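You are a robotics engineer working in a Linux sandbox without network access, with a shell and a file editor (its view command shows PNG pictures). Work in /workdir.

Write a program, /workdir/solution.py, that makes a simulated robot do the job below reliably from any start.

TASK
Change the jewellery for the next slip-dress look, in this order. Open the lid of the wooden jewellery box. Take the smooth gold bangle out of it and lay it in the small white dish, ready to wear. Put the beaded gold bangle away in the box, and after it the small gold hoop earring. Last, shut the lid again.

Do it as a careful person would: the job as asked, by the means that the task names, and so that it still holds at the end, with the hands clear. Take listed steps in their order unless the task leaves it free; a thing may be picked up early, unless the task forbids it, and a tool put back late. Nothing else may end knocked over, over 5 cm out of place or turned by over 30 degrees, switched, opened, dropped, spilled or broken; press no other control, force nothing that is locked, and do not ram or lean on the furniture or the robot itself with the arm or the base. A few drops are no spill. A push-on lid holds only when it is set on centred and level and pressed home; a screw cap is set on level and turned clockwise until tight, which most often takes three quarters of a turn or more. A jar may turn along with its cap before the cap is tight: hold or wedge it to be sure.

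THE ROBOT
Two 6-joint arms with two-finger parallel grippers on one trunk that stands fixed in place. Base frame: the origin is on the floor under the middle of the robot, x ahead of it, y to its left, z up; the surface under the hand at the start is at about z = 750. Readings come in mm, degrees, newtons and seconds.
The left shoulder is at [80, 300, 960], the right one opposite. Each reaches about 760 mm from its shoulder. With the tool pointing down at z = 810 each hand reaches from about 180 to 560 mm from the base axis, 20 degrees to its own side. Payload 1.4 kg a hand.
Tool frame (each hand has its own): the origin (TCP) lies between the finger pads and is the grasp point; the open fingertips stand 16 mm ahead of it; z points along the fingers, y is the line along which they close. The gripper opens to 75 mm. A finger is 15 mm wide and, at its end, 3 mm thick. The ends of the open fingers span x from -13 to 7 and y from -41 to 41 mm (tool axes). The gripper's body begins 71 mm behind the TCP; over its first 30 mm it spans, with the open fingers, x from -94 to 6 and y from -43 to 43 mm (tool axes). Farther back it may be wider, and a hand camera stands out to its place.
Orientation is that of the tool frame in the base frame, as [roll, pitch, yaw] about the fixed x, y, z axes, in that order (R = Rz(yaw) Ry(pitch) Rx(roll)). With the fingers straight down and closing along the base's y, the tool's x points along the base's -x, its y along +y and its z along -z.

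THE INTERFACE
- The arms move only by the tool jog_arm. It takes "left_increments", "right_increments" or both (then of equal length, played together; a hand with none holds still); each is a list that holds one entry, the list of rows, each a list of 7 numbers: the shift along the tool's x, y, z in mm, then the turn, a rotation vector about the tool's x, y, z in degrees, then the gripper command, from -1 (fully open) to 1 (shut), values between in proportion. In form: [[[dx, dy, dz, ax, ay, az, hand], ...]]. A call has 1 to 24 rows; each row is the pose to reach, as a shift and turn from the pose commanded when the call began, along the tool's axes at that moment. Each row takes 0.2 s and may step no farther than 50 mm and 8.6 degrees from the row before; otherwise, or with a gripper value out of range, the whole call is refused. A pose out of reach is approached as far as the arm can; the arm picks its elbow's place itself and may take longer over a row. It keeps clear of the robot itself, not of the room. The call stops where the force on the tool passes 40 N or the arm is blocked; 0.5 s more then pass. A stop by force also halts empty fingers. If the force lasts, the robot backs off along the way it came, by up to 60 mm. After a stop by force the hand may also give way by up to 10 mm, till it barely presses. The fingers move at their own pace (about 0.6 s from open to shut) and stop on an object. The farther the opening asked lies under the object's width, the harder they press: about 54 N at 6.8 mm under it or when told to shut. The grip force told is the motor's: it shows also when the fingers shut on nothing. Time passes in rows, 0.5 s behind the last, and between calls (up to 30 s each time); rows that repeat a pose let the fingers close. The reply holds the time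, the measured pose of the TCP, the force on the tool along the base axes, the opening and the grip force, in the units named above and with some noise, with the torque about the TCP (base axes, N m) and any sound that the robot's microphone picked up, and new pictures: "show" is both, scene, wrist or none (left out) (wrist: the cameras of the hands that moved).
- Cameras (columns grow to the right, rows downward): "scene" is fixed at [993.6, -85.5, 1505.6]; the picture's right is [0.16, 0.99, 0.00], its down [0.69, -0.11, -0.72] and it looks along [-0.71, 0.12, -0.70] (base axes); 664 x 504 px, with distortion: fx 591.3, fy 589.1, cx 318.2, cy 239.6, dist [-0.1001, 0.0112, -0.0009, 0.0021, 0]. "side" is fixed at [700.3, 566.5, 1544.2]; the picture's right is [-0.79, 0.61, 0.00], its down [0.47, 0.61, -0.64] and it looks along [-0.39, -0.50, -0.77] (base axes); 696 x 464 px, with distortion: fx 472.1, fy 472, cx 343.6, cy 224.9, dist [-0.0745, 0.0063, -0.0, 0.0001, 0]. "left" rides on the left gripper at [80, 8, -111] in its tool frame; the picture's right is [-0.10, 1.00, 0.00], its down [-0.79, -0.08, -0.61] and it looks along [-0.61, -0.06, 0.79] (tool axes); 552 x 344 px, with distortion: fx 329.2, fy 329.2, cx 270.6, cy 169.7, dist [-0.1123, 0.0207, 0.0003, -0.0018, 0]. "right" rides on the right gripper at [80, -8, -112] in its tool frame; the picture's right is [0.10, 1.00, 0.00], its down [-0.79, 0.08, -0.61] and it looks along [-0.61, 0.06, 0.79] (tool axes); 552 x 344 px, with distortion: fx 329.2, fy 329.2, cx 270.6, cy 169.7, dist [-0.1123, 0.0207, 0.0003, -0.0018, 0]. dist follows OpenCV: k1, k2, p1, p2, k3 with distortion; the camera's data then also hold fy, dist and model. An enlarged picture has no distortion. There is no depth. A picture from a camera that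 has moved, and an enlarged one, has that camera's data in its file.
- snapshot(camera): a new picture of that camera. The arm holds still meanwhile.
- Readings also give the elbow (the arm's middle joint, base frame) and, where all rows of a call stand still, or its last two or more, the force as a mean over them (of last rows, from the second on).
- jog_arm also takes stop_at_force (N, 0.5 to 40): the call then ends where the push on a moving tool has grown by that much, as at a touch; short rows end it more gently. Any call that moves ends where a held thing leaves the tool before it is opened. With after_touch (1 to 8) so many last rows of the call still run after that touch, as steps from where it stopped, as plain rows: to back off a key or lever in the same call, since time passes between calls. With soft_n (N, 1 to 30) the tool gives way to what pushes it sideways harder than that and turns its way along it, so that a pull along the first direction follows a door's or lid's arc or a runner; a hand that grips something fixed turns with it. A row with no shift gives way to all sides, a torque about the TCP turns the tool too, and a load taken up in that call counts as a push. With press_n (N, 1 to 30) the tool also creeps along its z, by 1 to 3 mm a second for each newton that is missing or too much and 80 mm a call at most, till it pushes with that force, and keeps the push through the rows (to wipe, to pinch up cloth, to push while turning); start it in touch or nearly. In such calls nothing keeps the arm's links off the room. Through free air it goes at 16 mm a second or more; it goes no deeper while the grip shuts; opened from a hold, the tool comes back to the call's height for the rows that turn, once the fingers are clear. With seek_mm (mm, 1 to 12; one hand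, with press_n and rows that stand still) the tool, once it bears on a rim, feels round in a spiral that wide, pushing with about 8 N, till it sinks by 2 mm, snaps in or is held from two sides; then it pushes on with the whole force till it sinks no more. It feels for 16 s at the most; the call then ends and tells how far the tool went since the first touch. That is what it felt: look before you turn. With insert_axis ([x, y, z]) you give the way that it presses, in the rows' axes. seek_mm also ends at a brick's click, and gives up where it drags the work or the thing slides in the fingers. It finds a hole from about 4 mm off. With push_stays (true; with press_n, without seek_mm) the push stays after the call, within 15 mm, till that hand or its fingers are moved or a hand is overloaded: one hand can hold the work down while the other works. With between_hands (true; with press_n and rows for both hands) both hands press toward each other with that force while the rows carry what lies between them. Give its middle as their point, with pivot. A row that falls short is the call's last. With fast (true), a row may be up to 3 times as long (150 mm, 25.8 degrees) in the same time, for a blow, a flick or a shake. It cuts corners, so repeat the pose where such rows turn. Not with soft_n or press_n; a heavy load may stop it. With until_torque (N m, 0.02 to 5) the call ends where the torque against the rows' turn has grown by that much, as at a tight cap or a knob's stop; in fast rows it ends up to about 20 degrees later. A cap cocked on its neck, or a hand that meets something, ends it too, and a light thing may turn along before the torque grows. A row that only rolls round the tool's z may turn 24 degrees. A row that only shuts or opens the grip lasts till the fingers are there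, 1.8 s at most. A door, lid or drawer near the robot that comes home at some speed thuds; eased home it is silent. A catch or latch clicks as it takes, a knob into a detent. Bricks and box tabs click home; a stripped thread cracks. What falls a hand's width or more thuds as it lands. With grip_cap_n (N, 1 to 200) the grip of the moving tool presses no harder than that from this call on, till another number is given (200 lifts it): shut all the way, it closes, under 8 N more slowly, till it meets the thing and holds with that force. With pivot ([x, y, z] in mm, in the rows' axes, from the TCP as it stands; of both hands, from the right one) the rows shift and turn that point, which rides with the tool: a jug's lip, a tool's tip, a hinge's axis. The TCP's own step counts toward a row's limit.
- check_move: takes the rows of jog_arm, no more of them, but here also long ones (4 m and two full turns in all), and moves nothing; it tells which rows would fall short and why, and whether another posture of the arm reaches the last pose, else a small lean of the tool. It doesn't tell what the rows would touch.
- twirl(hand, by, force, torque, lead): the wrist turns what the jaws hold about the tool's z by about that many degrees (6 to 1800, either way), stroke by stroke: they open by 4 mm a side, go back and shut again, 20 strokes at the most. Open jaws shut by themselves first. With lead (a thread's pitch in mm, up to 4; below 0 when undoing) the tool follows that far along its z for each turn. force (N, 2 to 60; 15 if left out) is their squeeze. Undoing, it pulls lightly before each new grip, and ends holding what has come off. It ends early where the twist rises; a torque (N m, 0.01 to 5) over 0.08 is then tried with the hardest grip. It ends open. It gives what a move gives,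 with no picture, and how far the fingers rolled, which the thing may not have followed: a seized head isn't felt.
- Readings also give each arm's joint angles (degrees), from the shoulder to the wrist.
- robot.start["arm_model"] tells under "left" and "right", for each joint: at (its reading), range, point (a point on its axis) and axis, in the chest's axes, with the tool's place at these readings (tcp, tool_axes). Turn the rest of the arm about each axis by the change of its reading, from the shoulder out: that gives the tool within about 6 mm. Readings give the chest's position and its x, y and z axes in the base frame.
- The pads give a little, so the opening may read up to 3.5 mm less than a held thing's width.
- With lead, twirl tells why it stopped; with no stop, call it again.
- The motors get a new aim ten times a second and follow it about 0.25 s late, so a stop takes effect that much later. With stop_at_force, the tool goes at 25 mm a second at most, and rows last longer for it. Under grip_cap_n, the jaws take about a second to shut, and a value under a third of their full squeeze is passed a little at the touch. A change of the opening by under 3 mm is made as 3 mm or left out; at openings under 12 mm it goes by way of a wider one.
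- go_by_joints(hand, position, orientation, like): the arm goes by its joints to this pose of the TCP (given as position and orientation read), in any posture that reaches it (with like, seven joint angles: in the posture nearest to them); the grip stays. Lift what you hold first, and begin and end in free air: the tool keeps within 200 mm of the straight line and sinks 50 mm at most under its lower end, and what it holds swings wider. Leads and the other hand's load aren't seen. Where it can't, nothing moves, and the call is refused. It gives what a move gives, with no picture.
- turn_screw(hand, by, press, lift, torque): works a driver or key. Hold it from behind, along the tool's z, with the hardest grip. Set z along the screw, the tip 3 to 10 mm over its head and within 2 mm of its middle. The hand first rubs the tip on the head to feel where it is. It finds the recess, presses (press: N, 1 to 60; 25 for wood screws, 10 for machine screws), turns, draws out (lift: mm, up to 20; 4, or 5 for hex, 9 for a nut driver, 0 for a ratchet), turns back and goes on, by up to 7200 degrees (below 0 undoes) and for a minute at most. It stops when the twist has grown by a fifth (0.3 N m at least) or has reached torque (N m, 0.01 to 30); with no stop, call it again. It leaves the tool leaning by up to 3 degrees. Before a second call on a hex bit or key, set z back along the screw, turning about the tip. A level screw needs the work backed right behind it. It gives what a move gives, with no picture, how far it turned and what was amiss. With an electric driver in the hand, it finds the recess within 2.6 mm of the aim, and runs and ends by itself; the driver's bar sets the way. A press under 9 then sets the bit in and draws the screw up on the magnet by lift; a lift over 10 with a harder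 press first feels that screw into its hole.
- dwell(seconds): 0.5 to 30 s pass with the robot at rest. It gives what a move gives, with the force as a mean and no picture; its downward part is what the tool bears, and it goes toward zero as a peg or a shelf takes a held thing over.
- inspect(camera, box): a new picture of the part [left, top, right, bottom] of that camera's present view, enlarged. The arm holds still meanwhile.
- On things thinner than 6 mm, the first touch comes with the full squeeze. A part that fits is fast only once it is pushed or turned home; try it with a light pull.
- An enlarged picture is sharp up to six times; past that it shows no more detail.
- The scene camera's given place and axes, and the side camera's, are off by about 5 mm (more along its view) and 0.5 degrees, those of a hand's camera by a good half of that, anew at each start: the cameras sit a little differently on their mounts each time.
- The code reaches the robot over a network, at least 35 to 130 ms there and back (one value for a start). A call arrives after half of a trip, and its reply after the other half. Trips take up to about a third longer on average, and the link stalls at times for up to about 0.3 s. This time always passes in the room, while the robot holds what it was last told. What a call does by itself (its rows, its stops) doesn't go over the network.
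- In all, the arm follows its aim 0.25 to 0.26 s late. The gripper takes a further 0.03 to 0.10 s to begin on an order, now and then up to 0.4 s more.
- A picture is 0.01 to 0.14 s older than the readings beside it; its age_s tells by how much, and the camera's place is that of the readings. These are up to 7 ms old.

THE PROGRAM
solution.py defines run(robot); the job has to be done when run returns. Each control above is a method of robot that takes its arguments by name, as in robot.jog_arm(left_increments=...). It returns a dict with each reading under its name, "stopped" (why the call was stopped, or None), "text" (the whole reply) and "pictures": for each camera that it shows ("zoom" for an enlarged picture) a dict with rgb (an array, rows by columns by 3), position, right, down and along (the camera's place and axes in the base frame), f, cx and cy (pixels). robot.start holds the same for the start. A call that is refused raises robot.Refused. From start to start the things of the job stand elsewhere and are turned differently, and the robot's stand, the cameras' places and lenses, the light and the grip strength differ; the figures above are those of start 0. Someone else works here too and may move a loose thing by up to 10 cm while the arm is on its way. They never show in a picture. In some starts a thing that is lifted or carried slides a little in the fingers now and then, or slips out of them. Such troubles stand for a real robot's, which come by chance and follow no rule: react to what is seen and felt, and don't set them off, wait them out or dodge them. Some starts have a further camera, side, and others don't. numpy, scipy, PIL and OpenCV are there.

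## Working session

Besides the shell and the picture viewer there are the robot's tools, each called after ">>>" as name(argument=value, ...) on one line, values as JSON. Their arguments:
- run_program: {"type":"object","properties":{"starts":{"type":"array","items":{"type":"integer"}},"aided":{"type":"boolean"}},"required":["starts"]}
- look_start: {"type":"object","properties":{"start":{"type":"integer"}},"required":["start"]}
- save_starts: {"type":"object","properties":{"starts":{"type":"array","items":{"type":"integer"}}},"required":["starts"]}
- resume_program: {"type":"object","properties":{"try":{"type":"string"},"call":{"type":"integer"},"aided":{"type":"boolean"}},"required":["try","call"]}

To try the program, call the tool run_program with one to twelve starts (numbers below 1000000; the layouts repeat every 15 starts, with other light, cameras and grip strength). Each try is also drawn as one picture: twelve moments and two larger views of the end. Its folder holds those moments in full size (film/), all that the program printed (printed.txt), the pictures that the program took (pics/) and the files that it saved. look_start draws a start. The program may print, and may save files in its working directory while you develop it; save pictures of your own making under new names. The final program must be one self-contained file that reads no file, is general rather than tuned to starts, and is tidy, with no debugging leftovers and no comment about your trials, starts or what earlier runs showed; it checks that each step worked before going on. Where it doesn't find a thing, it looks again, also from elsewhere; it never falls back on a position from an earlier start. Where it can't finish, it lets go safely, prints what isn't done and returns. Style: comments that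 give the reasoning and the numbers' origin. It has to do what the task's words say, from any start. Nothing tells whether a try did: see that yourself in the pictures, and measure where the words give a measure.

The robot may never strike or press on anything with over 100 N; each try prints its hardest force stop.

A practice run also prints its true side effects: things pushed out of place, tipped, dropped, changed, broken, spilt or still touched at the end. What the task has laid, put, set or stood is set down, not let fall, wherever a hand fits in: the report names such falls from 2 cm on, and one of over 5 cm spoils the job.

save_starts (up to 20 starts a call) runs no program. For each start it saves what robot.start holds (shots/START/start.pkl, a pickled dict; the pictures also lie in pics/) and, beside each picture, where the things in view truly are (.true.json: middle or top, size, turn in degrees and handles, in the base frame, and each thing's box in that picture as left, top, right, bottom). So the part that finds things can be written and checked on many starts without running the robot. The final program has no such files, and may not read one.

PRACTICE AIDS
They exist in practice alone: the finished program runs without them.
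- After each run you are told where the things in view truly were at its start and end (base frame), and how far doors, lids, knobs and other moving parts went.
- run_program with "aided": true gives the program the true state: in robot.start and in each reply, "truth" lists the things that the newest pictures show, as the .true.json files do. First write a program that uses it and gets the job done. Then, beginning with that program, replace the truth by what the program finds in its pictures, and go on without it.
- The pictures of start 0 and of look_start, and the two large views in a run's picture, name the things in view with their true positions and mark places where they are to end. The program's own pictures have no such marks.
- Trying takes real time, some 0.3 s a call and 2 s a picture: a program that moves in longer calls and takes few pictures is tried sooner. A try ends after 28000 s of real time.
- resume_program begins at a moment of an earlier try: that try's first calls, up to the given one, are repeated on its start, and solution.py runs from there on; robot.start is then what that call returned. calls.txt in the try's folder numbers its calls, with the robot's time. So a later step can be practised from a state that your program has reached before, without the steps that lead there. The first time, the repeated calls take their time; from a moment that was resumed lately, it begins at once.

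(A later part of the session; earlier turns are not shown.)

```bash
def grasp_pose(ring, middle, lean, yaw, side):
    """The fingertips level with the ring's underside, with the wire across their pads."""
    wall = middle - side * ring.radius * heading(yaw + 90)
    return tool_at(wall - 3.5 * heading(yaw) - ring.wire * UP, attitude(yaw, lean), TIP)


def ring_points(ring, middle):
    return np.vstack([middle + SPOKES * (ring.radius + ring.wire) + sign * ring.wire * UP
                      for sign in (-1, 1)])


def in_box(hand, point):
    return (np.abs(apply(inv(hand.box), point)[:2]) < INSIDE).all()


def hover_over(hand, T):
    """Straight above a pose, with the fingertips over the box's rim or 40 mm over the table."""
    tip = apply(T, TIP)
    return raised(T, TABLE + (BOX_RIM + 22 if in_box(hand, tip) else 40) - tip[2])


def cross_rays(sights, height):
    """The point nearest to the lines of sight (eye, point, error in mm), about at a height."""
    A = np.outer(UP, UP) / 3.0 ** 2  # the calibration knows heights to about 3 mm
    b = A @ UP * height
    for eye, point, error in sights:
        d = point - eye
        across = (np.eye(3) - np.outer(d, d) / (d @ d)) / error ** 2
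        A, b = A + across, b + across @ eye
    return np.linalg.solve(A, b)


class Job:
    def __init__(self, robot):
        self.robot = robot
        self.hands = [Hand(robot, side) for side in ("left", "right")]
        self.cameras = [name for name in ("scene", "side") if name in robot.start["pictures"]]
        self.busy = None  # the hand that is out over the table
        self.known = {}  # where each thing was last seen

    # --- sharing the table between the arms

    def use(self, hand):
        """One arm works at a time; the other waits at home."""
        if self.busy not in (None, hand):
            self.busy.travel(self.busy.home)
        self.busy = hand
        return hand

    def nearest_first(self, point):
        return sorted(self.hands, key=lambda hand: np.linalg.norm((hand.points[0] - point)[:2]))

    def see_box(self, hand, view, lids=()):
        """Measure the box again; it is light and slides. The other arm learns of the change."""
        before = hand.state[:4].copy()
        hand.doubt_box(2, 1, 2)
        if not hand.see_box(view, lids):
            return False
        for other in self.hands:
            if other is not hand:
                other.state[:4] += hand.state[:4] - before
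                other.doubt_box(2, 1, 2)
        return True

    def fixed_views(self):
        self.use(None)
        for name in self.cameras:
            yield View(self.robot.snapshot(camera=name)["pictures"][name])

    def go_and_look(self, hand, target, distance, yaws, leans, bank=0.0, above=10.0, see=()):
        """Look at a point from the first attitude that is in reach and clear of the box, and from
        which the box hides none of the points in see. None if there is no such attitude."""
        for lean in leans:
            for yaw in yaws:
                for farther in (0, 40, 80):
                    T = hand.aim(target, attitude(yaw, lean, bank), distance + farther, above)
                    eye = (T @ hand.mount)[:3, 3]
                    if apply(T, TIP)[2] < TABLE + 55 or hand.room(T) < 18:
                        continue
                    if len(see) and (first_hit(hand.obstacles, eye, see - eye) < 1).mean() > 0.15:
                        continue
                    if hand.reaches(T):
                        self.use(hand).travel(T)
                        return hand.look()
        return None

    # --- the box and its lid

    def box_views(self):
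        """Pictures that may show the box: the fixed cameras', then the hands' from high up."""
        yield from self.fixed_views()
        for hand in self.hands:
            target = np.array([470, 0.2 * hand.points[0, 1], TABLE])
            view = self.go_and_look(hand, target, 420, [hand.bearing(target)], range(0, 40, 5))
            if view:
                yield view

    def calibrate(self):
        """The readings are off by millimetres and degrees, far too much for an earring. The shut
        box has a known size and stands on the table, so views of it from several sides calibrate
        each arm, and place the box as that arm has to reach it."""
        for hand in self.hands:
            hand.state[BOX] = (1000, 0, 0)  # not seen yet: out of the way
        for view in self.box_views():
            place, match = spot_box(view, 0)
            if match > 1.3:
                break
        else:
            raise Trouble("the box is nowhere to be seen")
        for hand in self.hands:
            hand.state[BOX] = place
        for hand in self.hands:
            inward, views = -np.sign(hand.points[0, 1]), []
            target = apply(hand.box, [0, 0, 30])
            for yaw, lean, bank, distance in [(0, 0, 0, 330), (35, -10, 0, 300), (30, 15, 12, 300),
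                                              (-30, 10, -12, 290), (-45, -5, 8, 320),
                                              (-10, 30, 0, 290)]:
                views.append(self.go_and_look(hand, target, distance,
                                              [hand.bearing(target) + inward * yaw],
                                              range(lean, lean + 30, 4), inward * bank))
            views = [view for view in views if view]
            hand.find_mount(views)
            good = sum(hand.see_box(hand.place_view(view)) for view in views)
            log("cal", hand.side, good, hand.mount_shift, hand.state, [v.fit[:3] for v in views if hasattr(v, "fit")])  # DEV
            if good < 3:
                raise Trouble("the %s hand's camera doesn't make out the box" % hand.side)

    def measure_lid(self, hand):
        """The lid's angle, from a slanting view that shows it against the table."""
        target, inward = apply(hand.box, [10, 0, 55]), -np.sign(hand.points[0, 1])
        for slant, distance in [(45, 350), (20, 400), (65, 380)]:
            view = self.go_and_look(hand, target, distance, [hand.state[2] + inward * slant],
                                    range(0, 40, 5), above=4)
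            hand.doubt_box(0, 0, 5)
            if view and self.see_box(hand, view, lids=range(0, 106, 15)):
                log("lid", hand.state[:4], view.fit[:3], TRUTH("jewellery box lid")["now"])  # DEV
                return hand.lid
        raise Trouble("the box is out of sight")

    def swing_lid(self, hand, goal):
        """Pinch the tab by its sides and lead it round the hinge. The tab turns between the pads,
        so the hand keeps its attitude; leaning forward keeps its body off the open lid."""
        def grip(angle, lean):
            return tool_at(apply(hand.box @ lid_swing(angle), TAB),
                           attitude(hand.state[2], lean), [1, 0, 11])

        def clear_of(angle, lean):  # off the tab's end, and up
            out = apply(hand.box @ lid_swing(angle), TAB - [18, 0, 0])
            return tool_at(out + 20 * UP, attitude(hand.state[2], lean), [1, 0, 11])

        start = hand.lid
        for lean in (38, 44, 32, 50):
            if hand.reaches(*[f(angle, lean) for angle in (start, 50, goal) for f in (grip, clear_of)]):
                break
        else:
            return False
        self.use(hand).set_fingers(TAB_WIDTH + 25)
        hand.travel(clear_of(start, lean))
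        before = hand.state[:4].copy()
        view = hand.look()
        ok = self.see_box(hand, view)
        log("pre", ok, hand.state[:4] - before, getattr(view, "fit", [0])[:3])  # DEV
        if not ok or np.abs(hand.state[:4] - before).max() > 8:
            return True
        start = hand.lid
        hand.settle(grip(start, lean), step=10)
        # 10 N holds the light lid and still lets the tab turn.
        width = hand.set_fingers(0, force=10, rows=8)
        log("tab", width)  # DEV
        if abs(width - TAB_WIDTH) < 4:
            # The last degrees go in small rows, so that the lid comes home without a thud.
            ease = goal + np.sign(start - goal) * np.array([8, 5, 3, 1.5, 0.5, 0])
            arc = np.linspace(start, ease[0], int(abs(start - goal) / 5) + 2)[1:]
            hand.move(*[grip(angle, lean) for angle in np.r_[arc, ease]], step=14)
            for each in self.hands:
                each.state[LID] = goal
        log("swung", hand.opening, gap(hand.pose, grip(goal, lean)))  # DEV
        hand.set_fingers(TAB_WIDTH + 25)
        hand.move(clear_of(hand.lid, lean), step=12)
        hand.set_fingers(FULL_OPENING)
        return True

    def set_lid(self, goal):
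        """Open (90 degrees or more will do) or shut the lid, and see that it is."""
        hands = self.nearest_first(self.hands[0].box[:3, 3])
        hand = hands[0]
        for attempt in range(5):
            lid = self.measure_lid(hand) if attempt or not goal else hand.lid
            if (lid > 95) if goal else (lid < 1.5):
                return
            hand = next((each for each in hands if self.swing_lid(each, goal)), None)
            if hand is None:
                raise Trouble("the lid's tab is out of reach")
        raise Trouble("the lid doesn't follow")

    # --- finding the dish and the rings

    def rest_height(self, hand, thing, point):
        if thing is DISH:
            return TABLE + DISH_RIM
        in_dish = DISH in self.known and np.linalg.norm((self.known[DISH].at - point)[:2]) < 25
        return TABLE + thing.wire + (BOX_FLOOR if in_box(hand, point) else 7 if in_dish else 0)

    def match(self, hand, view, thing, near, half):
        """Search coarsely within half mm of a point, then finely; None if it isn't there."""
        for half, step in [(half, 3.0 if thing is DISH else 2.0), (6, 0.6)]:
            near = np.r_[near[:2], self.rest_height(hand, thing, near)]
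            find = (match_dish(view, near, half, step) if thing is DISH else
                    match_ring(view, thing, pose(near), half, step))
            near = find.at
        log("   match", thing[0], find.at, "%.2f %.2f" % (find.score, find.seen), find.yaw)  # DEV
        # Clutter scores 0.3 at most as a dish and 0.1 as a ring, the things themselves twice that.
        enough = 0.4 if thing is DISH else 0.2
        return find if find.score > enough + 0.08 and find.score * find.seen > enough else None

    def guesses(self, thing):
        """Places worth a close look: the last known, then what the fixed cameras show, then what
        the hands' cameras show as they go over the table."""
        if thing in self.known:
            yield self.known[thing].at
        hand = self.hands[0]
        for view in self.fixed_views():
            view.blocks = hand.obstacles
            for y in (-220, 220):
                find = self.match(hand, view, thing, np.array([450, y, TABLE]), 260)
                if find:
                    yield find.at
        yield apply(hand.box, [0, 0, BOX_FLOOR])
        for y in (150, 330, -150, -330, 0):
            for x in (360, 540):
                target = np.array([x, y, TABLE])
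                hand = self.nearest_first(target)[0]
                view = self.go_and_look(hand, target, 400, [hand.bearing(target)], range(-10, 40, 5))
                find = view and self.match(hand, view, thing, target, 240)
                if find:
                    yield find.at

    def look_closely(self, hand, thing, guess):
        """See a thing from as nearly above as the arm can, where an error in height matters least.
        Gives the line of sight, or None."""
        for _ in range(3):
            guess = np.r_[guess[:2], self.rest_height(hand, thing, guess)]
            boxed, bearing = in_box(hand, guess), hand.bearing(guess)
            size = DISH_AXES[1] if thing is DISH else thing.radius
            yaws = bearing + np.array([0, 25, -25, 50, -50])
            view = (self.go_and_look(hand, guess, 270 + 30 * boxed, yaws, range(-12, 40, 6),
                                     see=guess + size * SPOKES)
                    or self.go_and_look(hand, guess, 300, yaws, range(-12, 52, 6)))
            if view is None:
                return None
            if boxed:
                log("   box", self.see_box(hand, view), hand.state[:4], getattr(view, "fit", [0])[:3])  # DEV
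            find = self.match(hand, view, thing, guess, 150)
            if find is None:
                return None
            self.known[thing] = find
            if np.linalg.norm(find.at - guess) < 35 or find.seen > 0.95:
                break
            guess = find.at
        return view.T[:3, 3], find.at, 1.5

    def find(self, thing, hand=None):
        """Gives the hand that saw the thing, and its line of sight."""
        for guess in self.guesses(thing):
            for each in [hand] * bool(hand) + [h for h in self.nearest_first(guess) if h is not hand][:1 - bool(hand)]:
                sight = self.look_closely(each, thing, guess)
                if sight:
                    return each, sight
        raise Trouble("the %s is nowhere to be seen" % (thing if thing is DISH else thing.name))

    # --- moving a ring

    def goal(self, hand, ring):
        """Where the ring's middle is to come to rest."""
        if ring is SMOOTH:
            return np.r_[self.known[DISH].at[:2], TABLE + 10 + ring.wire]
        # Each to its own end of the box, the end of the arm that brings it.
        return apply(hand.box, [-3 if ring is BEADED else -10, 25 if ring is BEADED else -44,
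                                BOX_FLOOR + ring.wire])

    def yaw_cost(self, hand, ring, middle, lean, yaw, side):
        """How awkward it is to have the ring at middle in this grip; inf if too tight."""
        T = grasp_pose(ring, middle, lean, yaw, side)
        room = hand.room(T, between(T, hover_over(hand, T), 0.5), hover_over(hand, T),
                         opening=opening_for(ring))
        return np.inf if room < 5 else abs(yaw - hand.bearing(middle)) / 20 + 60 / min(room, 30)

    def best_yaw(self, hand, ring, middle, lean, side, extra=lambda yaw: 0):
        """The least awkward yaw that is in reach, and its cost; (None, inf) if there is none."""
        yaws = hand.bearing(middle) + np.arange(-75, 76, 15)
        for cost, yaw in sorted((self.yaw_cost(hand, ring, middle, lean, yaw, side) + extra(yaw), yaw)
                                for yaw in yaws):
            T = grasp_pose(ring, middle, lean, yaw, side)
            if cost < np.inf and hand.reaches(T, hover_over(hand, T)):
                return yaw, cost
        return None, np.inf

    def plan(self, hand, ring, missed):
        """A grip that serves both ends: the lean and the side must stay, so that the ring comes
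        down flat, while the yaw is free. None if this arm can't do both."""
        find, options = self.known[ring], []
        others = [(other.at, DISH_AXES[0] if thing is DISH else thing.radius + thing.wire)
                  for thing, other in self.known.items() if thing is not ring]

        def extra(yaw, side):
            out = -side * heading(yaw + 90)  # from the ring's middle to the gripped wall
            if ring is EARRING and out @ heading(find.yaw) > np.cos(np.radians(75)):
                return np.inf  # too near its gap
            finger = find.at + out * (ring.radius + opening_for(ring) / 2 + 2)
            return (sum(6 for at, size in others if np.linalg.norm((at - finger)[:2]) < size + 6)
                    + sum(3 for way in missed if out @ way > 0.8))

        for lean in range(15, 51, 5):
            for side in (-1, 1):
                cost = self.best_yaw(hand, ring, self.goal(hand, ring), lean, side)[1]
                if cost < np.inf:
                    yaw, more = self.best_yaw(hand, ring, find.at, lean, side,
                                              lambda yaw: extra(yaw, side))
                    options.append((cost + more + lean / 8, Grasp(hand, lean, yaw, side)))
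            if sum(cost < np.inf for cost, grasp in options) >= 4:
                break
        cost, grasp = min(options, key=lambda option: option[0], default=(np.inf, None))
        log("plan", ring.name, [("%.1f" % c, g.lean, g.yaw and round(g.yaw), g.side) for c, g in options])  # DEV
        return grasp if cost < np.inf else None

    def pick(self, ring, grasp, sight):
        """True if the ring is lifted."""
        hand, middle = grasp.hand, self.known[ring].at
        self.use(hand).set_fingers(opening_for(ring))
        hover = hover_over(hand, grasp_pose(ring, middle, *grasp[1:]))
        hand.travel(pose(-20 * heading(grasp.yaw)) @ hover)
        # A last look shows that it is still there, and crossing the two looks gives its height.
        view = hand.look()
        find = match_ring(view, ring, pose(middle), 14, 0.6)
        log("  hover", find.at - middle, "%.2f %.2f" % (find.score, find.seen))  # DEV
        if find.seen > 0.35:
            if find.score < 0.25:
                return False
            middle = cross_rays([sight, (view.T[:3, 3], find.at, 0.7)], middle[2])
        T = grasp_pose(ring, middle, *grasp[1:])
        hand.move(hover_over(hand, T))
        hand.settle(raised(T, 2 * ring.wire + 8))
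        # The arm is soft: aiming 3 mm too low lays the fingertips on the surface with about 1 N.
        hand.move(raised(T, -3), step=6)
        log("  down", middle - self.known[ring].at, gap(T, hand.pose), TRUTH(ring))  # DEV
        width = hand.set_fingers(0, force=20, rows=7)
        log("  width", width, gap(T, hand.pose), TRUTH(ring))  # DEV
        if not 0.8 * ring.wire < width < 2 * ring.wire + 5:
            hand.set_fingers(opening_for(ring))
            hand.move(hover_over(hand, T))
            return False
        hand.load = apply(inv(T), ring_points(ring, middle))
        hand.move(raised(T, 10), hover_over(hand, T), step=12)
        log("  lifted", hand.opening, HELD(hand, ring))  # DEV
        return True

    def place(self, ring, grasp):
        hand = grasp.hand
        for _ in range(4):
            # The dish or the box may have been moved meanwhile: look, keeping the ring low.
            goal = self.goal(hand, ring)
            yaw = self.best_yaw(hand, ring, goal, grasp.lean, grasp.side)[0]
            if ring is SMOOTH:
                view = self.go_and_look(hand, goal, 230, [yaw, hand.bearing(goal)], [grasp.lean], above=14)
                find = view and self.match(hand, view, DISH, goal, 150)
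                if find:
                    self.known[DISH] = find
                else:
                    self.look_closely(hand, DISH, goal)
            else:
                view = self.go_and_look(hand, apply(hand.box, [0, 0, 25]), 280, [yaw, hand.bearing(goal)], [grasp.lean])
                log("  box", self.see_box(hand, view), hand.state[:4], getattr(view, "fit", [0])[:3])  # DEV
            log("  carried", hand.opening, HELD(hand, ring))  # DEV
            if np.linalg.norm(self.goal(hand, ring) - goal) < 20:
                break
        T = grasp_pose(ring, self.goal(hand, ring), grasp.lean, yaw, grasp.side)
        hand.travel(hover_over(hand, T))
        hand.settle(hover_over(hand, T))
        hand.move(raised(T, 10), step=14)
        hand.settle(T, step=6)
        log("  placed", gap(T, hand.pose), hand.opening, HELD(hand, ring), TRUTH(ring))  # DEV
        hand.set_fingers(2 * ring.wire + 10)
        hand.load = np.zeros((0, 3))
        hand.move(raised(T, 12), hover_over(hand, T), step=12)
        self.known[ring] = self.known[ring]._replace(at=self.goal(hand, ring))
        hand.set_fingers(FULL_OPENING)
        log("  released", TRUTH(ring))  # DEV

    def lies_right(self, hand, ring):
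        at = self.known[ring].at
        if ring is SMOOTH:
            return np.linalg.norm((at - self.known[DISH].at)[:2]) < 14
        return (np.abs(apply(inv(hand.box), at)[:2]) < INSIDE - ring.radius + 2).all()

    def put(self, ring):
        missed, hand, placed = [], None, False
        if ring is SMOOTH:
            hand = self.find(DISH)[0]
            self.known[ring] = Find(apply(hand.box, [0, 0, BOX_FLOOR]), 0, 0, 0)
        for _ in range(7):
            hand, sight = self.find(ring, hand)
            if placed and self.lies_right(hand, ring):
                return
            grasp = self.plan(hand, ring, missed)
            if grasp is None:
                raise Trouble("no plan")
            try:
                if self.pick(ring, grasp, sight):
                    self.place(ring, grasp)
                    placed = True
                else:
                    missed.append(-grasp.side * heading(grasp.yaw + 90))
            except Trouble as trouble:
                log("TROUBLE", trouble, hand.opening, TRUTH(ring))  # DEV
                hand.load = np.zeros((0, 3))
                hand.move(hover_over(hand, hand.pose))
            hand.set_fingers(FULL_OPENING)
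        raise Trouble("the %s can't be put in its place" % ring.name)


def run(robot):
    job = Job(robot)
    job.calibrate()
    job.set_lid(LID_OPEN)
    for ring in (SMOOTH, BEADED, EARRING):
        job.put(ring)
    job.set_lid(0)
    job.use(None)
E
cat > dbg.py <<'E'
import numpy as np,pickle,cv2
np.set_printoptions(precision=1,suppress=True,linewidth=250,legacy='1.25')
R=[None]
NAMES={'smooth bangle':'plain bangle','earring':'hoop earring','dish':'trinket dish'}
class Log:
    def __init__(s,robot): s.r=robot; s.start=robot.start; s.Refused=robot.Refused; s.L=[('start',{},robot.start)]; s.last=robot.start; R[0]=s
    def __getattr__(s,n):
        f=getattr(s.r,n)
        def g(**k):
            o=f(**k); s.L.append((n,k,o)); s.last=o; return o
        return g
    def save(s): pickle.dump(s.L,open('log.pkl','wb'))
    def truth(s,name):
        for n,k,o in s.L[::-1]:
            for t in o.get('truth',[]):
                if t['name']==name and 'top' not in t: return t
def TRUTH(x):
    if isinstance(x,str): return R[0].truth(NAMES.get(x,x)) or {'now':None}
    t=R[0].truth(NAMES.get(x.name,x.name));return t and (t['centre'],t['yaw'],t['tilt'])
def HELD(hand,ring):
    t=TRUTH(ring)
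    if not t: return None
    T=hand.pose;return (np.array(t[0])-T[:3,3])@T[:3,:3],t[1],t[2]
_f=[None]
def log(*a):
    if _f[0] is None:_f[0]=open('log.txt','w')
    print('[%d]'%(len(R[0].L)-1) if R[0] else '',*a,file=_f[0],flush=True)
def draw(view,name=None):
    im=cv2.resize(view.rgb[...,::-1],None,fx=2,fy=2,interpolation=cv2.INTER_CUBIC)
    c,_=cv2.findContours(cv2.resize(view.hidden,None,fx=2,fy=2),cv2.RETR_LIST,cv2.CHAIN_APPROX_NONE);cv2.drawContours(im,c,-1,(0,0,255),1)
    if hasattr(view,'fit'):
        for v,a in zip(view.fit[4],view.fit[5]): cv2.circle(im,tuple((v*2+1).astype(int)),2,(0,160,0) if a else (255,0,255),-1)
    if name: cv2.imwrite(name+'.png',im)
    return im
E
cat > build.sh <<'E'
cd /workdir/dev; (echo "from dbg import log, TRUTH, HELD"; cat p[0-9]_*.py) > prog.py
cat > /workdir/solution.py <<'F'
import sys; sys.path.insert(0,'/workdir/dev')
import prog, dbg
def run(robot):
    robot=dbg.Log(robot)
    try: prog.run(robot)
    finally: robot.save()
F
E
sh build.sh; cd /workdir; python3 -c "
import sys; sys.path.insert(0,'dev'); import prog; print(len(prog.HAND_BODY))"; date
```

```text
674
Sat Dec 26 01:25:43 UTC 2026
```

>>> run_program(starts=[0], aided=true)

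```text
start 0: the program ran to its end; ended at 221 s after 139 calls; force stops 0; side effects: none; picture: runs/013_start0/film.png
truly, at the start (base frame, mm): jewellery box lid middle [479.0, -60.0, 804.0], turned to -0.0 degrees (shut 0.0, open 105.0); trinket dish top [350.0, 90.0, 754.0], turned -174.0 degrees; beaded bangle middle [414.0, 343.0, 755.0], turned -42.0 degrees; hoop earring middle [511.0, -277.0, 752.0], turned -162.0 degrees; notebook cover middle [440.0, -423.0, 757.0], turned to 0.0 degrees (shut 178.0, open 0.0); green pen middle [463.0, -514.0, 763.0], turned -1.0 degrees; trinket dish middle [350.0, 90.0, 759.0], turned -174.0 degrees; ribbon marker middle [305.0, -496.0, 733.0]; jewellery box middle [480.0, -60.0, 775.0], turned 0.0 degrees; open notebook middle [440.0, -575.0, 755.0], turned 0.0 degrees; scented candle middle [718.0, 297.0, 806.0], turned -40.0 degrees; soft leather tie belt middle [757.0, -362.0, 768.0], its own corners [[744.0, -378.0, 779.0], [769.0, -347.0, 776.0], [762.0, -343.0, 754.0], [737.0, -373.0, 754.0]], 8% lying open; scented candle middle [762.0, 392.0, 806.0], turned 0.0 degrees; round tray middle [775.0, 338.0, 757.0], turned 0.0 degrees; spiral notepad middle [713.0, 84.0, 754.0], turned -55.0 degrees; scented candle middle [815.0, 318.0, 800.0], turned -75.0 degrees
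truly, at the end (base frame, mm): jewellery box lid middle [477.0, -60.0, 804.0], turned to -0.0 degrees (shut 0.0, open 105.0); plain bangle middle [358.0, 96.0, 759.0], turned -14.0 degrees; trinket dish top [353.0, 95.0, 754.0], turned -175.0 degrees; beaded bangle middle [481.0, -38.0, 761.0], turned -65.0 degrees; jewellery box top [478.0, -60.0, 756.0], turned 1.0 degrees; hoop earring middle [467.0, -102.0, 758.0], turned -163.0 degrees; notebook cover middle [440.0, -423.0, 757.0], turned to 0.0 degrees (shut 178.0, open 0.0); trinket dish middle [353.0, 95.0, 759.0], turned -175.0 degrees; ribbon marker middle [305.0, -496.0, 733.0]; green pen middle [463.0, -514.0, 763.0], turned -1.0 degrees; jewellery box middle [478.0, -60.0, 775.0], turned 1.0 degrees; open notebook middle [440.0, -575.0, 755.0], turned 0.0 degrees; scented candle middle [718.0, 297.0, 806.0], turned -40.0 degrees
truly, parts that move: jewellery box lid turns from 0 (shut) to 105 (open) degrees: -0 at the start, -0 to 105 on the way, -0 at the end; notebook cover turns from 178 (shut) to 0 (open) degrees: 0 at the start, 0 to 0 on the way, 0 at the end
```

```bash
cd /workdir/runs/013_start0 && cat log.txt | cut -c1-260
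```

```text
[13] cal left 5 [-1.9 -0.8  3.9] [479.6 -63.1   0.3   0.   -0.   -0.   -2.3   2.6   0.2  -2.8   0.1  -0.4  -0.5   0.1  -0.1  -0.   -0.1   0.1  -0.7  -0.4  -0.    0.4  -1.4   0.1  -0.   -0.2   0.3  -0.   -0.1] [(0.7971014492753623, 145, 76), (0.6, 173, 118), (0
[26] cal right 6 [-0.4 -2.   0.5] [489.7 -60.4   0.4   0.1   0.   -1.   -1.9  -0.6   1.1   2.1  -0.3  -0.3   0.   -0.    0.1   0.1   0.4   0.1  -0.2  -0.3   0.    0.6  -0.6  -0.5  -0.3   0.3   0.1   0.1  -0.1] [(0.9320388349514563, 169, 103), (0.77777777777777
[29] pre True [ 0.2  1.8 -0.3  0.6] (0.855072463768116, 132, 69)
[31] tab 29.9
[33] swung 29.9 [ 2.6  1.6  1.8  0.3 -0.5 -0. ]
[38] lid [489.2 -59.3   0.6 103.7] (0.989247311827957, 105, 12) 104.6
[40]    match d [366.6 -13.  767. ] 0.14 0.67 45
[40]    match d [354.   86.8 767. ] 0.89 1.00 0
[42]    match d [349.2  87.4 767. ] 0.70 1.00 15
[44]    box True [478.5 -63.1   0.8 104.8] (0.7909090909090909, 138, 28)
[44]    match smooth bangle [478.3 -62.8 759. ] 0.56 1.00 30.0
[44] plan smooth bangle [('14.9', 15, 34, -1), ('inf', 15, None, 1), ('10.2', 20, 4, -1), ('inf', 20, None, 1), ('10.6', 25, 4, -1), ('10.4', 25, -11, 1)]
[47]   hover [ 1.2 -0.6  0. ] 0.77 0.75
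[52]   down [ 0.5 -0.4  0.5] [ 0.9 -1.1  3.  -0.2 -0.1  0.1] ([479.0, -60.0, 759.0], 1.0, 0)
[53]   width 4.9 [ 2.4 -0.6  1.3 -0.3 -0.4  0.3] ([489.0, -58.0, 760.0], 27.0, 2)
[54]   lifted 4.9 (array([ -5.8, -27.2,  19.3]), 27.0, 2)
[56]    match d [348.   92.2 767. ] 0.77 0.69 0
[56]   carried 4.9 (array([ -5.7, -27.2,  17.2]), -14.0, 2)
[60]   placed [ 0.4 -0.4  0.2 -0.3 -0.1  0.1] 4.9 (array([ -5.2, -26.7,  15.1]), -14.0, 2) ([357.0, 92.0, 765.0], -14.0, 2)
[63]   released ([358.0, 96.0, 759.0], -14.0, 4)
[66]    match smooth bangle [357.4  94.2 760. ] 0.65 1.00 260.0
[68]    match beaded bangle [ 493.2 -287.   755. ] 0.01 1.00 90.0
[68]    match beaded bangle [415.4 340.  755. ] 0.64 1.00 230.0
[70]    match beaded bangle [412.  350.6 755. ] 0.55 1.00 320.0
[70] plan beaded bangle [('9.1', 20, 8, 1), ('9.8', 25, 8, 1), ('11.1', 30, 8, 1), ('13.0', 35, 8, 1)]
[73]   hover [ 1.2 -4.2  0. ] 0.63 0.89
[77]   down [ 1.4 -3.3 -0.4] [-2.6  0.  -0.3  0.2  0.3 -0.1] ([414.0, 343.0, 755.0], -42.0, 0)
[78]   width 13.0 [-2.9  1.6 -0.4  0.3  0.3 -0.1] ([415.0, 342.0, 756.0], -44.0, 0)
[79]   lifted 13.0 (array([-2.3, 27.7, 13.2]), -44.0, 1)
[81]   box True [479.2 -63.4   1.1 104.1] (0.9333333333333333, 105, 15)
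[81]   carried 12.8 (array([-2.9, 35.6, 16.1]), -62.0, 3)
[89]   placed [ 1.1 -1.5  2.  -0.3 -0.4  0. ] 12.5 (array([-3.9, 34.4, 14.2]), -64.0, 3) ([482.0, -41.0, 763.0], -64.0, 3)
[92]   released ([482.0, -41.0, 761.0], -64.0, 0)
[95]    box True [480.3 -63.2   1.  105. ] (0.7422680412371134, 102, 5)
[95]    match beaded bangle [483.7 -44.5 761. ] 0.65 1.00 30.0
[97]    match earring [ 510.8 -278.6  752.2] 0.69 1.00 200.0
[99]    match earring [ 518.  -276.   752.2] 0.67 1.00 200.0
[99] plan earring [('9.0', 15, 3, -1), ('11.7', 15, 18, 1), ('8.8', 20, 3, -1), ('13.5', 20, 18, 1)]
[102]   hover [6. 0. 0.] 0.63 0.86
[106]   down [ 0.5 -0.2  4.4] [-0.5 -0.1 -1.4 -0.   0.2  0.1] ([511.0, -277.0, 752.0], -162.0, 0)
[107]   width 3.2 [ 0.5 -0.8 -0.6 -0.4  0.  -0.1] ([510.0, -277.0, 755.0], -171.0, 12)
[108]   lifted 3.2 (array([ 10.8, -14.4,  13.4]), -171.0, 12)
[110]   box True [488.8 -58.5   0.9 105.8] (0.9327731092436975, 143, 24)
[110]   carried 3.2 (array([ 11.2, -15. ,  12.4]), -164.0, 12)
[116]   placed [-0.1  0.2  2.2  0.1  0.1 -0.1] 3.2 (array([ 11.8, -11.7,  10.9]), -165.0, 12) ([468.0, -100.0, 761.0], -165.0, 12)
[119]   released ([468.0, -101.0, 758.0], -164.0, 0)
[122]    box True [488.5 -58.7   0.5 106.1] (0.7755102040816326, 102, 4)
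[122]    match earring [ 476.6 -102.1  758.2] 0.56 1.00 190.0
[124] lid [488.5 -59.    0.7 104.5] (0.9791666666666666, 109, 13) 105.0
[127] pre True [-1.  -0.5  0.3  1. ] (0.864406779661017, 59, 59)
[131] tab 29.9
[133] swung 29.6 [-2.2 -0.9 -5.4 -0.3  0.6  0.1]
[138] lid [487.1 -60.3   1.4   0.1] (0.8823529411764706, 137, 68) -0.0
```

View /workdir/runs/013_start0/film.png

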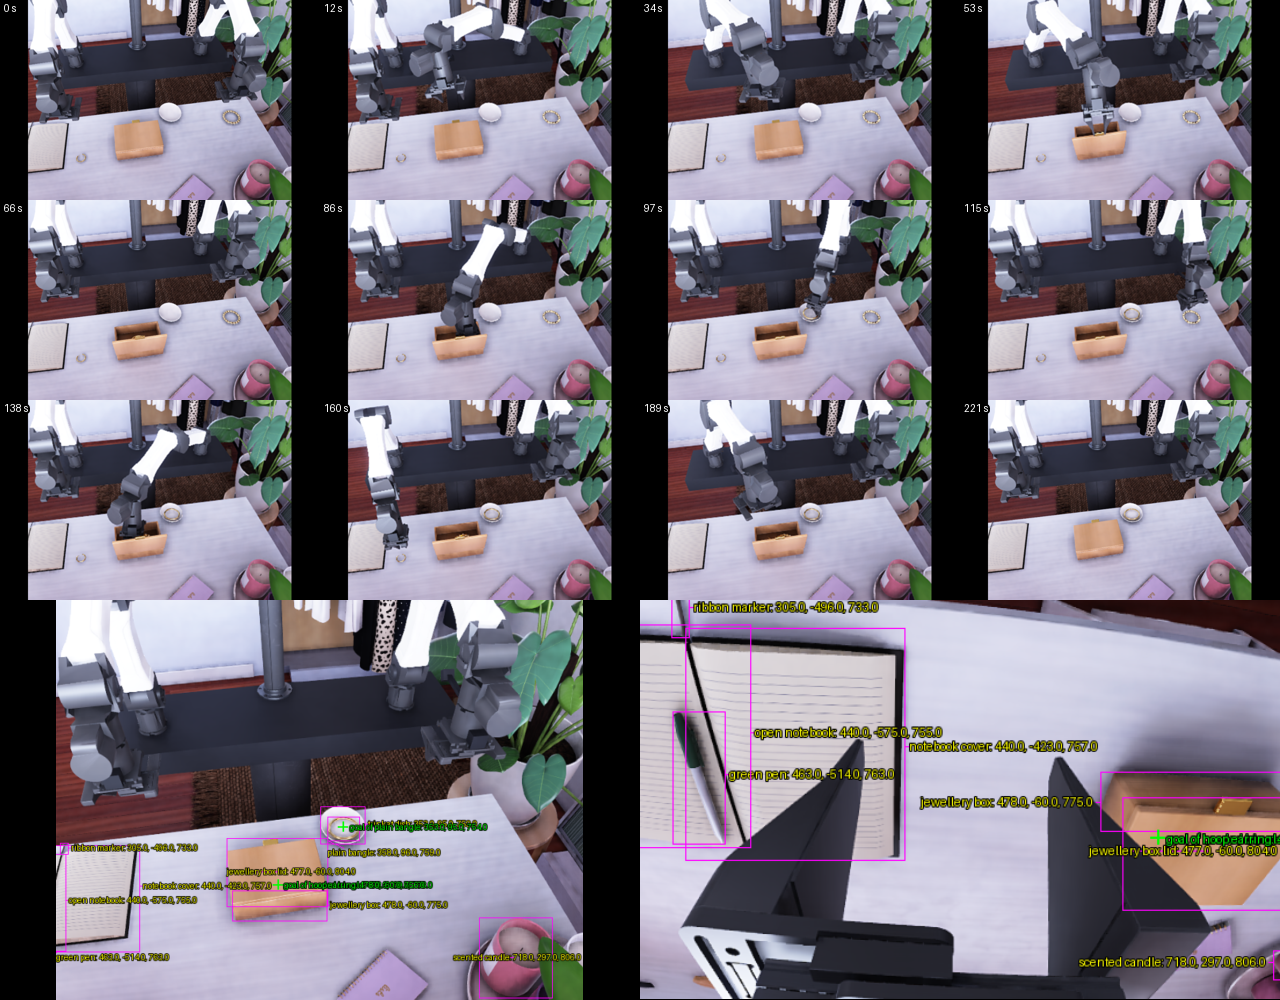

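```bash
cd /workdir; ls dev runs; cat dev/build.sh; wc -l dev/p*.py; cat dev/p1_base.py dev/p2_box.py
```

```text
dev:
__pycache__
build.sh
cal1.py
cal2.py
cal3.py
dbg.py
fric.py
kin.py
lib.py
mont.py
old
p1_base.py
p2_box.py
p3_things.py
p4_hand.py
p5_job.py
prog.py
replay.py
vis.py

runs:
002_start0
003_start0
003_start2
003_start3
004_start3
005_start3
006_start3
007_start3
008_start1
009_start0
010_start0
011_start0
012_start11
012_start13
012_start14
012_start2
012_start4
012_start5
012_start7
012_start8
013_start0
cd /workdir/dev; (echo "from dbg import log, TRUTH, HELD"; cat p[0-9]_*.py) > prog.py
cat > /workdir/solution.py <<'F'
import sys; sys.path.insert(0,'/workdir/dev')
import prog, dbg
def run(robot):
    robot=dbg.Log(robot)
    try: prog.run(robot)
    finally: robot.save()
F
   137 dev/p1_base.py
   152 dev/p2_box.py
    84 dev/p3_things.py
   357 dev/p4_hand.py
   447 dev/p5_job.py
  1178 dev/prog.py
  2355 total
from collections import namedtuple

import cv2
import numpy as np
from scipy.linalg import block_diag
from scipy.ndimage import gaussian_filter1d, map_coordinates, uniform_filter1d
from scipy.optimize import minimize
from scipy.spatial.transform import Rotation

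TABLE = 750.0
UP = np.array([0.0, 0.0, 1.0])


class Trouble(Exception):
    """A step that could not be done."""


# ---------------------------------------------------------------------------------------------
# Poses: 4 x 4 matrices, mm and degrees
# ---------------------------------------------------------------------------------------------

def turn(rotvec):
    return cv2.Rodrigues(np.radians(np.asarray(rotvec, float)))[0]


def rotvec_of(R):
    return np.degrees(Rotation.from_matrix(R).as_rotvec())


def pose(p=(0, 0, 0), R=np.eye(3)):
    T = np.eye(4)
    T[:3, :3], T[:3, 3] = R, p
    return T


def about(point, rotvec, shift=(0, 0, 0)):
    """A turn about a point, then a shift."""
    R = turn(rotvec)
    return pose(np.asarray(point) - R @ point + shift, R)


def inv(T):
    return pose(-T[:3, :3].T @ T[:3, 3], T[:3, :3].T)


def apply(T, points):
    return np.asarray(points, float) @ T[:3, :3].T + T[:3, 3]


def gap(A, B):
    """Shift and turn (base axes) that lead from pose A to pose B."""
    return np.r_[B[:3, 3] - A[:3, 3], rotvec_of(B[:3, :3] @ A[:3, :3].T)]


def between(A, B, s):
    d = gap(A, B) * s
    return pose(A[:3, 3] + d[:3], turn(d[3:]) @ A[:3, :3])


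def raised(T, by):
    return pose(UP * by) @ T


def nearest_rotation(M):
    u, _, v = np.linalg.svd(np.asarray(M, float))
    return u @ v


def heading(degrees):
    return np.array([np.cos(np.radians(degrees)), np.sin(np.radians(degrees)), 0.0])


def attitude(yaw, lean, bank=0.0):
    """Fingers down, camera facing along yaw, then the fingers swung forward by lean.
    The lean is about the closing line, so both tips stay at one height."""
    return turn([0, 0, yaw]) @ turn([0, -lean, 0]) @ turn([bank, 0, 0]) @ np.diag([-1.0, 1, -1])


def tool_at(point, R, tool_point):
    """The tool pose that brings a point of the tool to a point in the room."""
    return pose(np.asarray(point, float) - R @ np.asarray(tool_point, float), R)


# ---------------------------------------------------------------------------------------------
# Pictures
# ---------------------------------------------------------------------------------------------

class View:
    """A picture with its camera."""

    def __init__(self, picture):
        self.rgb = picture["rgb"]
        self.height, self.width = self.rgb.shape[:2]
        axes = np.transpose([picture["right"], picture["down"], picture["along"]])
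        self.T = pose(picture["position"], nearest_rotation(axes))
        self.f = np.array([picture["f"], picture.get("fy", picture["f"])], float)
        self.centre = np.array([picture["cx"], picture["cy"]], float)
        self.dist = np.array(picture.get("dist", np.zeros(5)), float)
        self.hidden = np.zeros((self.height, self.width), np.uint8)
        self.blocks = []

    def distort(self, n):
        x, y = n[..., 0], n[..., 1]
        r2 = np.minimum(x * x + y * y, 1.6)  # the polynomial folds back far outside the picture
        k1, k2, p1, p2 = self.dist[:4]
        g = 1 + k1 * r2 + k2 * r2 * r2
        return np.stack([x * g + 2 * p1 * x * y + p2 * (r2 + 2 * x * x),
                         y * g + p1 * (r2 + 2 * y * y) + 2 * p2 * x * y], -1)

    def project(self, points, T=None):
        c = apply(inv(self.T if T is None else T), points)
        return self.distort(c[..., :2] / np.maximum(c[..., 2:], 1.0)) * self.f + self.centre

    def rays(self, pixels, T=None):
        seen = (np.asarray(pixels, float) - self.centre) / self.f
        n = seen.copy()
        for _ in range(8):
            n += seen - self.distort(n)
        R = (self.T if T is None else T)[:3, :3]
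        return np.concatenate([n, np.ones(n.shape[:-1] + (1,))], -1) @ R.T

    def inside(self, pixels, margin=0):
        limit = np.array([self.width, self.height]) - 1 - margin
        return ((pixels >= margin) & (pixels <= limit)).all(-1)

    def outline(self, points, grow=0):
        """Mask of the convex hull of points in the room."""
        mask = np.zeros((self.height, self.width), np.uint8)
        hull = cv2.convexHull(np.clip(self.project(points), -3000, 3000).round().astype(np.int32))
        cv2.fillConvexPoly(mask, hull, 1)
        if grow:
            cv2.polylines(mask, [hull], True, 1, 2 * grow + 1)
        return mask


def sample(image, pixels):
    return map_coordinates(image, [pixels[..., 1], pixels[..., 0]], order=1, mode="nearest")


# ---------------------------------------------------------------------------------------------
# The box. Its frame: origin under its middle, x from the tab to the hinge, z up.
# ---------------------------------------------------------------------------------------------

HINGE = np.array([60.0, 0.0, 50.0])
LID_OPEN = 105.0
# Lower corner, upper corner, radius of the edges, whether it swings with the lid.
BOX_PARTS = [((-60, -85, 0), (60, 85, 50), 2.5, False),
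             ((-60, -85, 50), (60, 85, 58), 1.5, True),
             ((-78, -15, 51), (-58, 15, 57), 1.5, True)]
INSIDE, BOX_FLOOR, BOX_RIM = np.array([54.0, 79.0]), 6.0, 50.0  # half sizes and heights
WALLS = [((-60, -85, 0), (-54, 85, 50)), ((54, -85, 0), (60, 85, 50)),
         ((-60, -85, 0), (60, -79, 50)), ((-60, 79, 0), (60, 85, 50))]


def box_frame(x, y, yaw):
    return pose([x, y, TABLE], turn([0, 0, yaw]))


def lid_swing(angle):
    return about(HINGE, [0, angle, 0])


def corners(low, high):
    return np.array([[x, y, z] for x in (low[0], high[0]) for y in (low[1], high[1])
                     for z in (low[2], high[2])], float)


def box_blocks(angle):
    """The parts shrunk by their edge radius: a rounded block is such a core, grown again."""
    return [(np.add(low, r), np.subtract(high, r), r, lid_swing(angle if swings else 0))
            for low, high, r, swings in BOX_PARTS]


def box_obstacles(frame, angle):
    """The hollow box with its lid, as blocks in the room."""
    parts = [(np.array(low), np.array(high), 0, np.eye(4)) for low, high in WALLS]
    return [(low, high, r, frame @ T) for low, high, r, T in parts + box_blocks(angle)[1:]]


def clearance(blocks, points):
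    """The least distance from the points to the blocks."""
    least = np.inf
    for low, high, r, T in blocks:
        local = apply(inv(T), points)
        outside = np.maximum(np.maximum(low - local, local - high), 0)
        least = min(least, np.sqrt((outside ** 2).sum(-1).min()) - r)
    return least


def first_hit(blocks, origin, rays, grown=False):
    """How far along each ray the first block lies (inf: none)."""
    nearest = np.full(rays.shape[:-1], np.inf)
    for low, high, r, T in blocks:
        o, d = apply(inv(T), origin), rays @ T[:3, :3] + 1e-9
        a, b = (low - r * grown - o) / d, (high + r * grown - o) / d
        enter, leave = np.minimum(a, b).max(-1), np.maximum(a, b).min(-1)
        nearest = np.where((enter < leave) & (enter > 0), np.minimum(enter, nearest), nearest)
    return nearest


def box_contour(T, angle):
    """Points on the box's outline (box frame) for a camera at T, their outward normals, and
    whether they swing with the lid."""
    blocks, points, normals, swings = box_blocks(angle), [], [], []
    for (low, high, r, part), spec in zip(blocks, BOX_PARTS):
        c = corners(low, high)
        for i, j in [(i, i | bit) for bit in (1, 2, 4) for i in range(8) if not i & bit]:
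            n = max(1, int(np.linalg.norm(c[j] - c[i]) / 4))
            line = apply(part, c[i] + np.outer((np.arange(n) + 0.5) / n, c[j] - c[i]))
            out = np.cross(line - T[:3, 3], part[:3, :3] @ (c[j] - c[i]))
            out /= np.linalg.norm(out, axis=1, keepdims=True)
            out *= np.sign(out[0] @ (line[0] - apply(part, (low + high) / 2)))
            reach = ((apply(part, c) - line[0]) @ out[0]).max()
            if reach < 0.01:  # the whole block lies on one side of this edge
                points.append(line + r * out)
                normals.append(out)
                swings += [spec[3]] * n
    points, normals = np.vstack(points), np.vstack(normals)
    free = np.isinf(first_hit(blocks, T[:3, 3], points + 1.6 * normals - T[:3, 3], grown=True))
    return points[free], normals[free], np.array(swings)[free]


def warmth(rgb):
    """Red minus blue, relative to the brightness: wood and gold stand out from the grey table."""
    a = rgb.astype(np.float32)
    return (a[..., 0] - a[..., 2]) / (a.max(-1) + 25)


def box_edges(view, T, angle, reach):
    """Search up to reach pixels across the expected outline for the step from wood to table.
    Gives the outline's points in view, whether each swings with the lid, the pixel found for it,
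    the outline's normal there, and whether the step was clear."""
    points, out, swings = box_contour(T, angle)
    pixels = view.project(points, T)
    normal = view.project(points + out, T) - pixels
    normal /= np.linalg.norm(normal, axis=1, keepdims=True) + 1e-9
    keep = view.inside(pixels, 4) & (sample(view.hidden, pixels) == 0)
    points, swings, pixels, normal = points[keep], swings[keep], pixels[keep], normal[keep]
    steps = np.arange(-reach - 2, reach + 2.1, 0.5)
    lines = pixels[:, None] + steps[:, None] * normal[:, None]
    a = view.rgb.astype(np.float32)
    drop = -2 * gaussian_filter1d(sample(a[..., 0] - a[..., 2], lines), 2, axis=1, order=1)
    drop[(sample(view.hidden, lines) > 0) | ~view.inside(lines)] = 0
    drop[:, :3] = drop[:, -3:] = 0
    rows, best = np.arange(len(points)), np.clip(drop.argmax(1), 1, len(steps) - 2)
    before, peak, after = drop[rows, best - 1], drop[rows, best], drop[rows, best + 1]
    offset = steps[best] + 0.25 * (before - after) / (before - 2 * peak + after - 1e-9)
    good = (peak > 3) & (before > 0) & (after > 0)  # 3 grey levels a pixel: above the grain
    return points, swings, pixels + np.where(good, offset, 0)[:, None] * normal, normal, good


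def wood_map(view):
    """+1 on light wood, -1 elsewhere, 0 behind the fingers. The floor is warm too, but redder."""
    a = cv2.GaussianBlur(view.rgb, (0, 0), 1).astype(np.float32)
    wood = (warmth(a) > 0.17) & (a[..., 1] > 0.55 * a[..., 0])
    return np.where(view.hidden > 0, 0, 2.0 * wood - 1).astype(np.float32)


def spot_box(view, angle, near=None):
    """Rough place (x, y, yaw) of the box, anywhere in reach or near a guess, and its match: the
    share of wood inside its outline less that in a band around it (2 at best)."""
    middle = np.r_[(480, 0) if near is None else near[:2], TABLE]
    scale = min(1, np.linalg.norm(middle - view.T[:3, 3]) / view.f[0] / 3)  # 3 mm a pixel will do
    wood = cv2.resize(wood_map(view), None, fx=scale, fy=scale, interpolation=cv2.INTER_AREA)
    parts = np.array([apply(T, corners(low - r, high + r))
                      for low, high, r, T in box_blocks(angle)[:2]])

    def match(place):
        pixels = (view.project(apply(box_frame(*place), parts)) + 0.5) * scale - 0.5
        if not view.inside(pixels[0].mean(0) / scale):
            return -2.0
        mask = np.zeros(wood.shape, np.uint8)
        for part in np.clip(pixels, -2000, 2000):
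            cv2.fillConvexPoly(mask, cv2.convexHull((part * 16).astype(np.int32)), 1, shift=4)
        band = cv2.dilate(mask, np.ones((11, 11), np.uint8)) > mask
        return wood[mask > 0].mean() - (wood[band].mean() if band.any() else 1)

    if near is None:
        grid = [(x, y, yaw) for x in range(320, 660, 30) for y in range(-300, 301, 30)
                for yaw in (-45, 0, 45)]
    else:  # someone may have moved it by 100 mm
        grid = [np.add(near, (x, y, yaw)) for x in range(-120, 121, 20)
                for y in range(-120, 121, 20) for yaw in (-25, 0, 25)]
    start = np.array(max(grid, key=match), float)
    fit = minimize(lambda place: -match(place), start, method="Nelder-Mead",
                   options={"initial_simplex": start + np.vstack([np.zeros(3), 12 * np.eye(3)]),
                            "xatol": 0.5, "fatol": 0.002})
    x, y, yaw = fit.x
    return np.array([x, y, (yaw + 90) % 180 - 90]), -fit.fun
```

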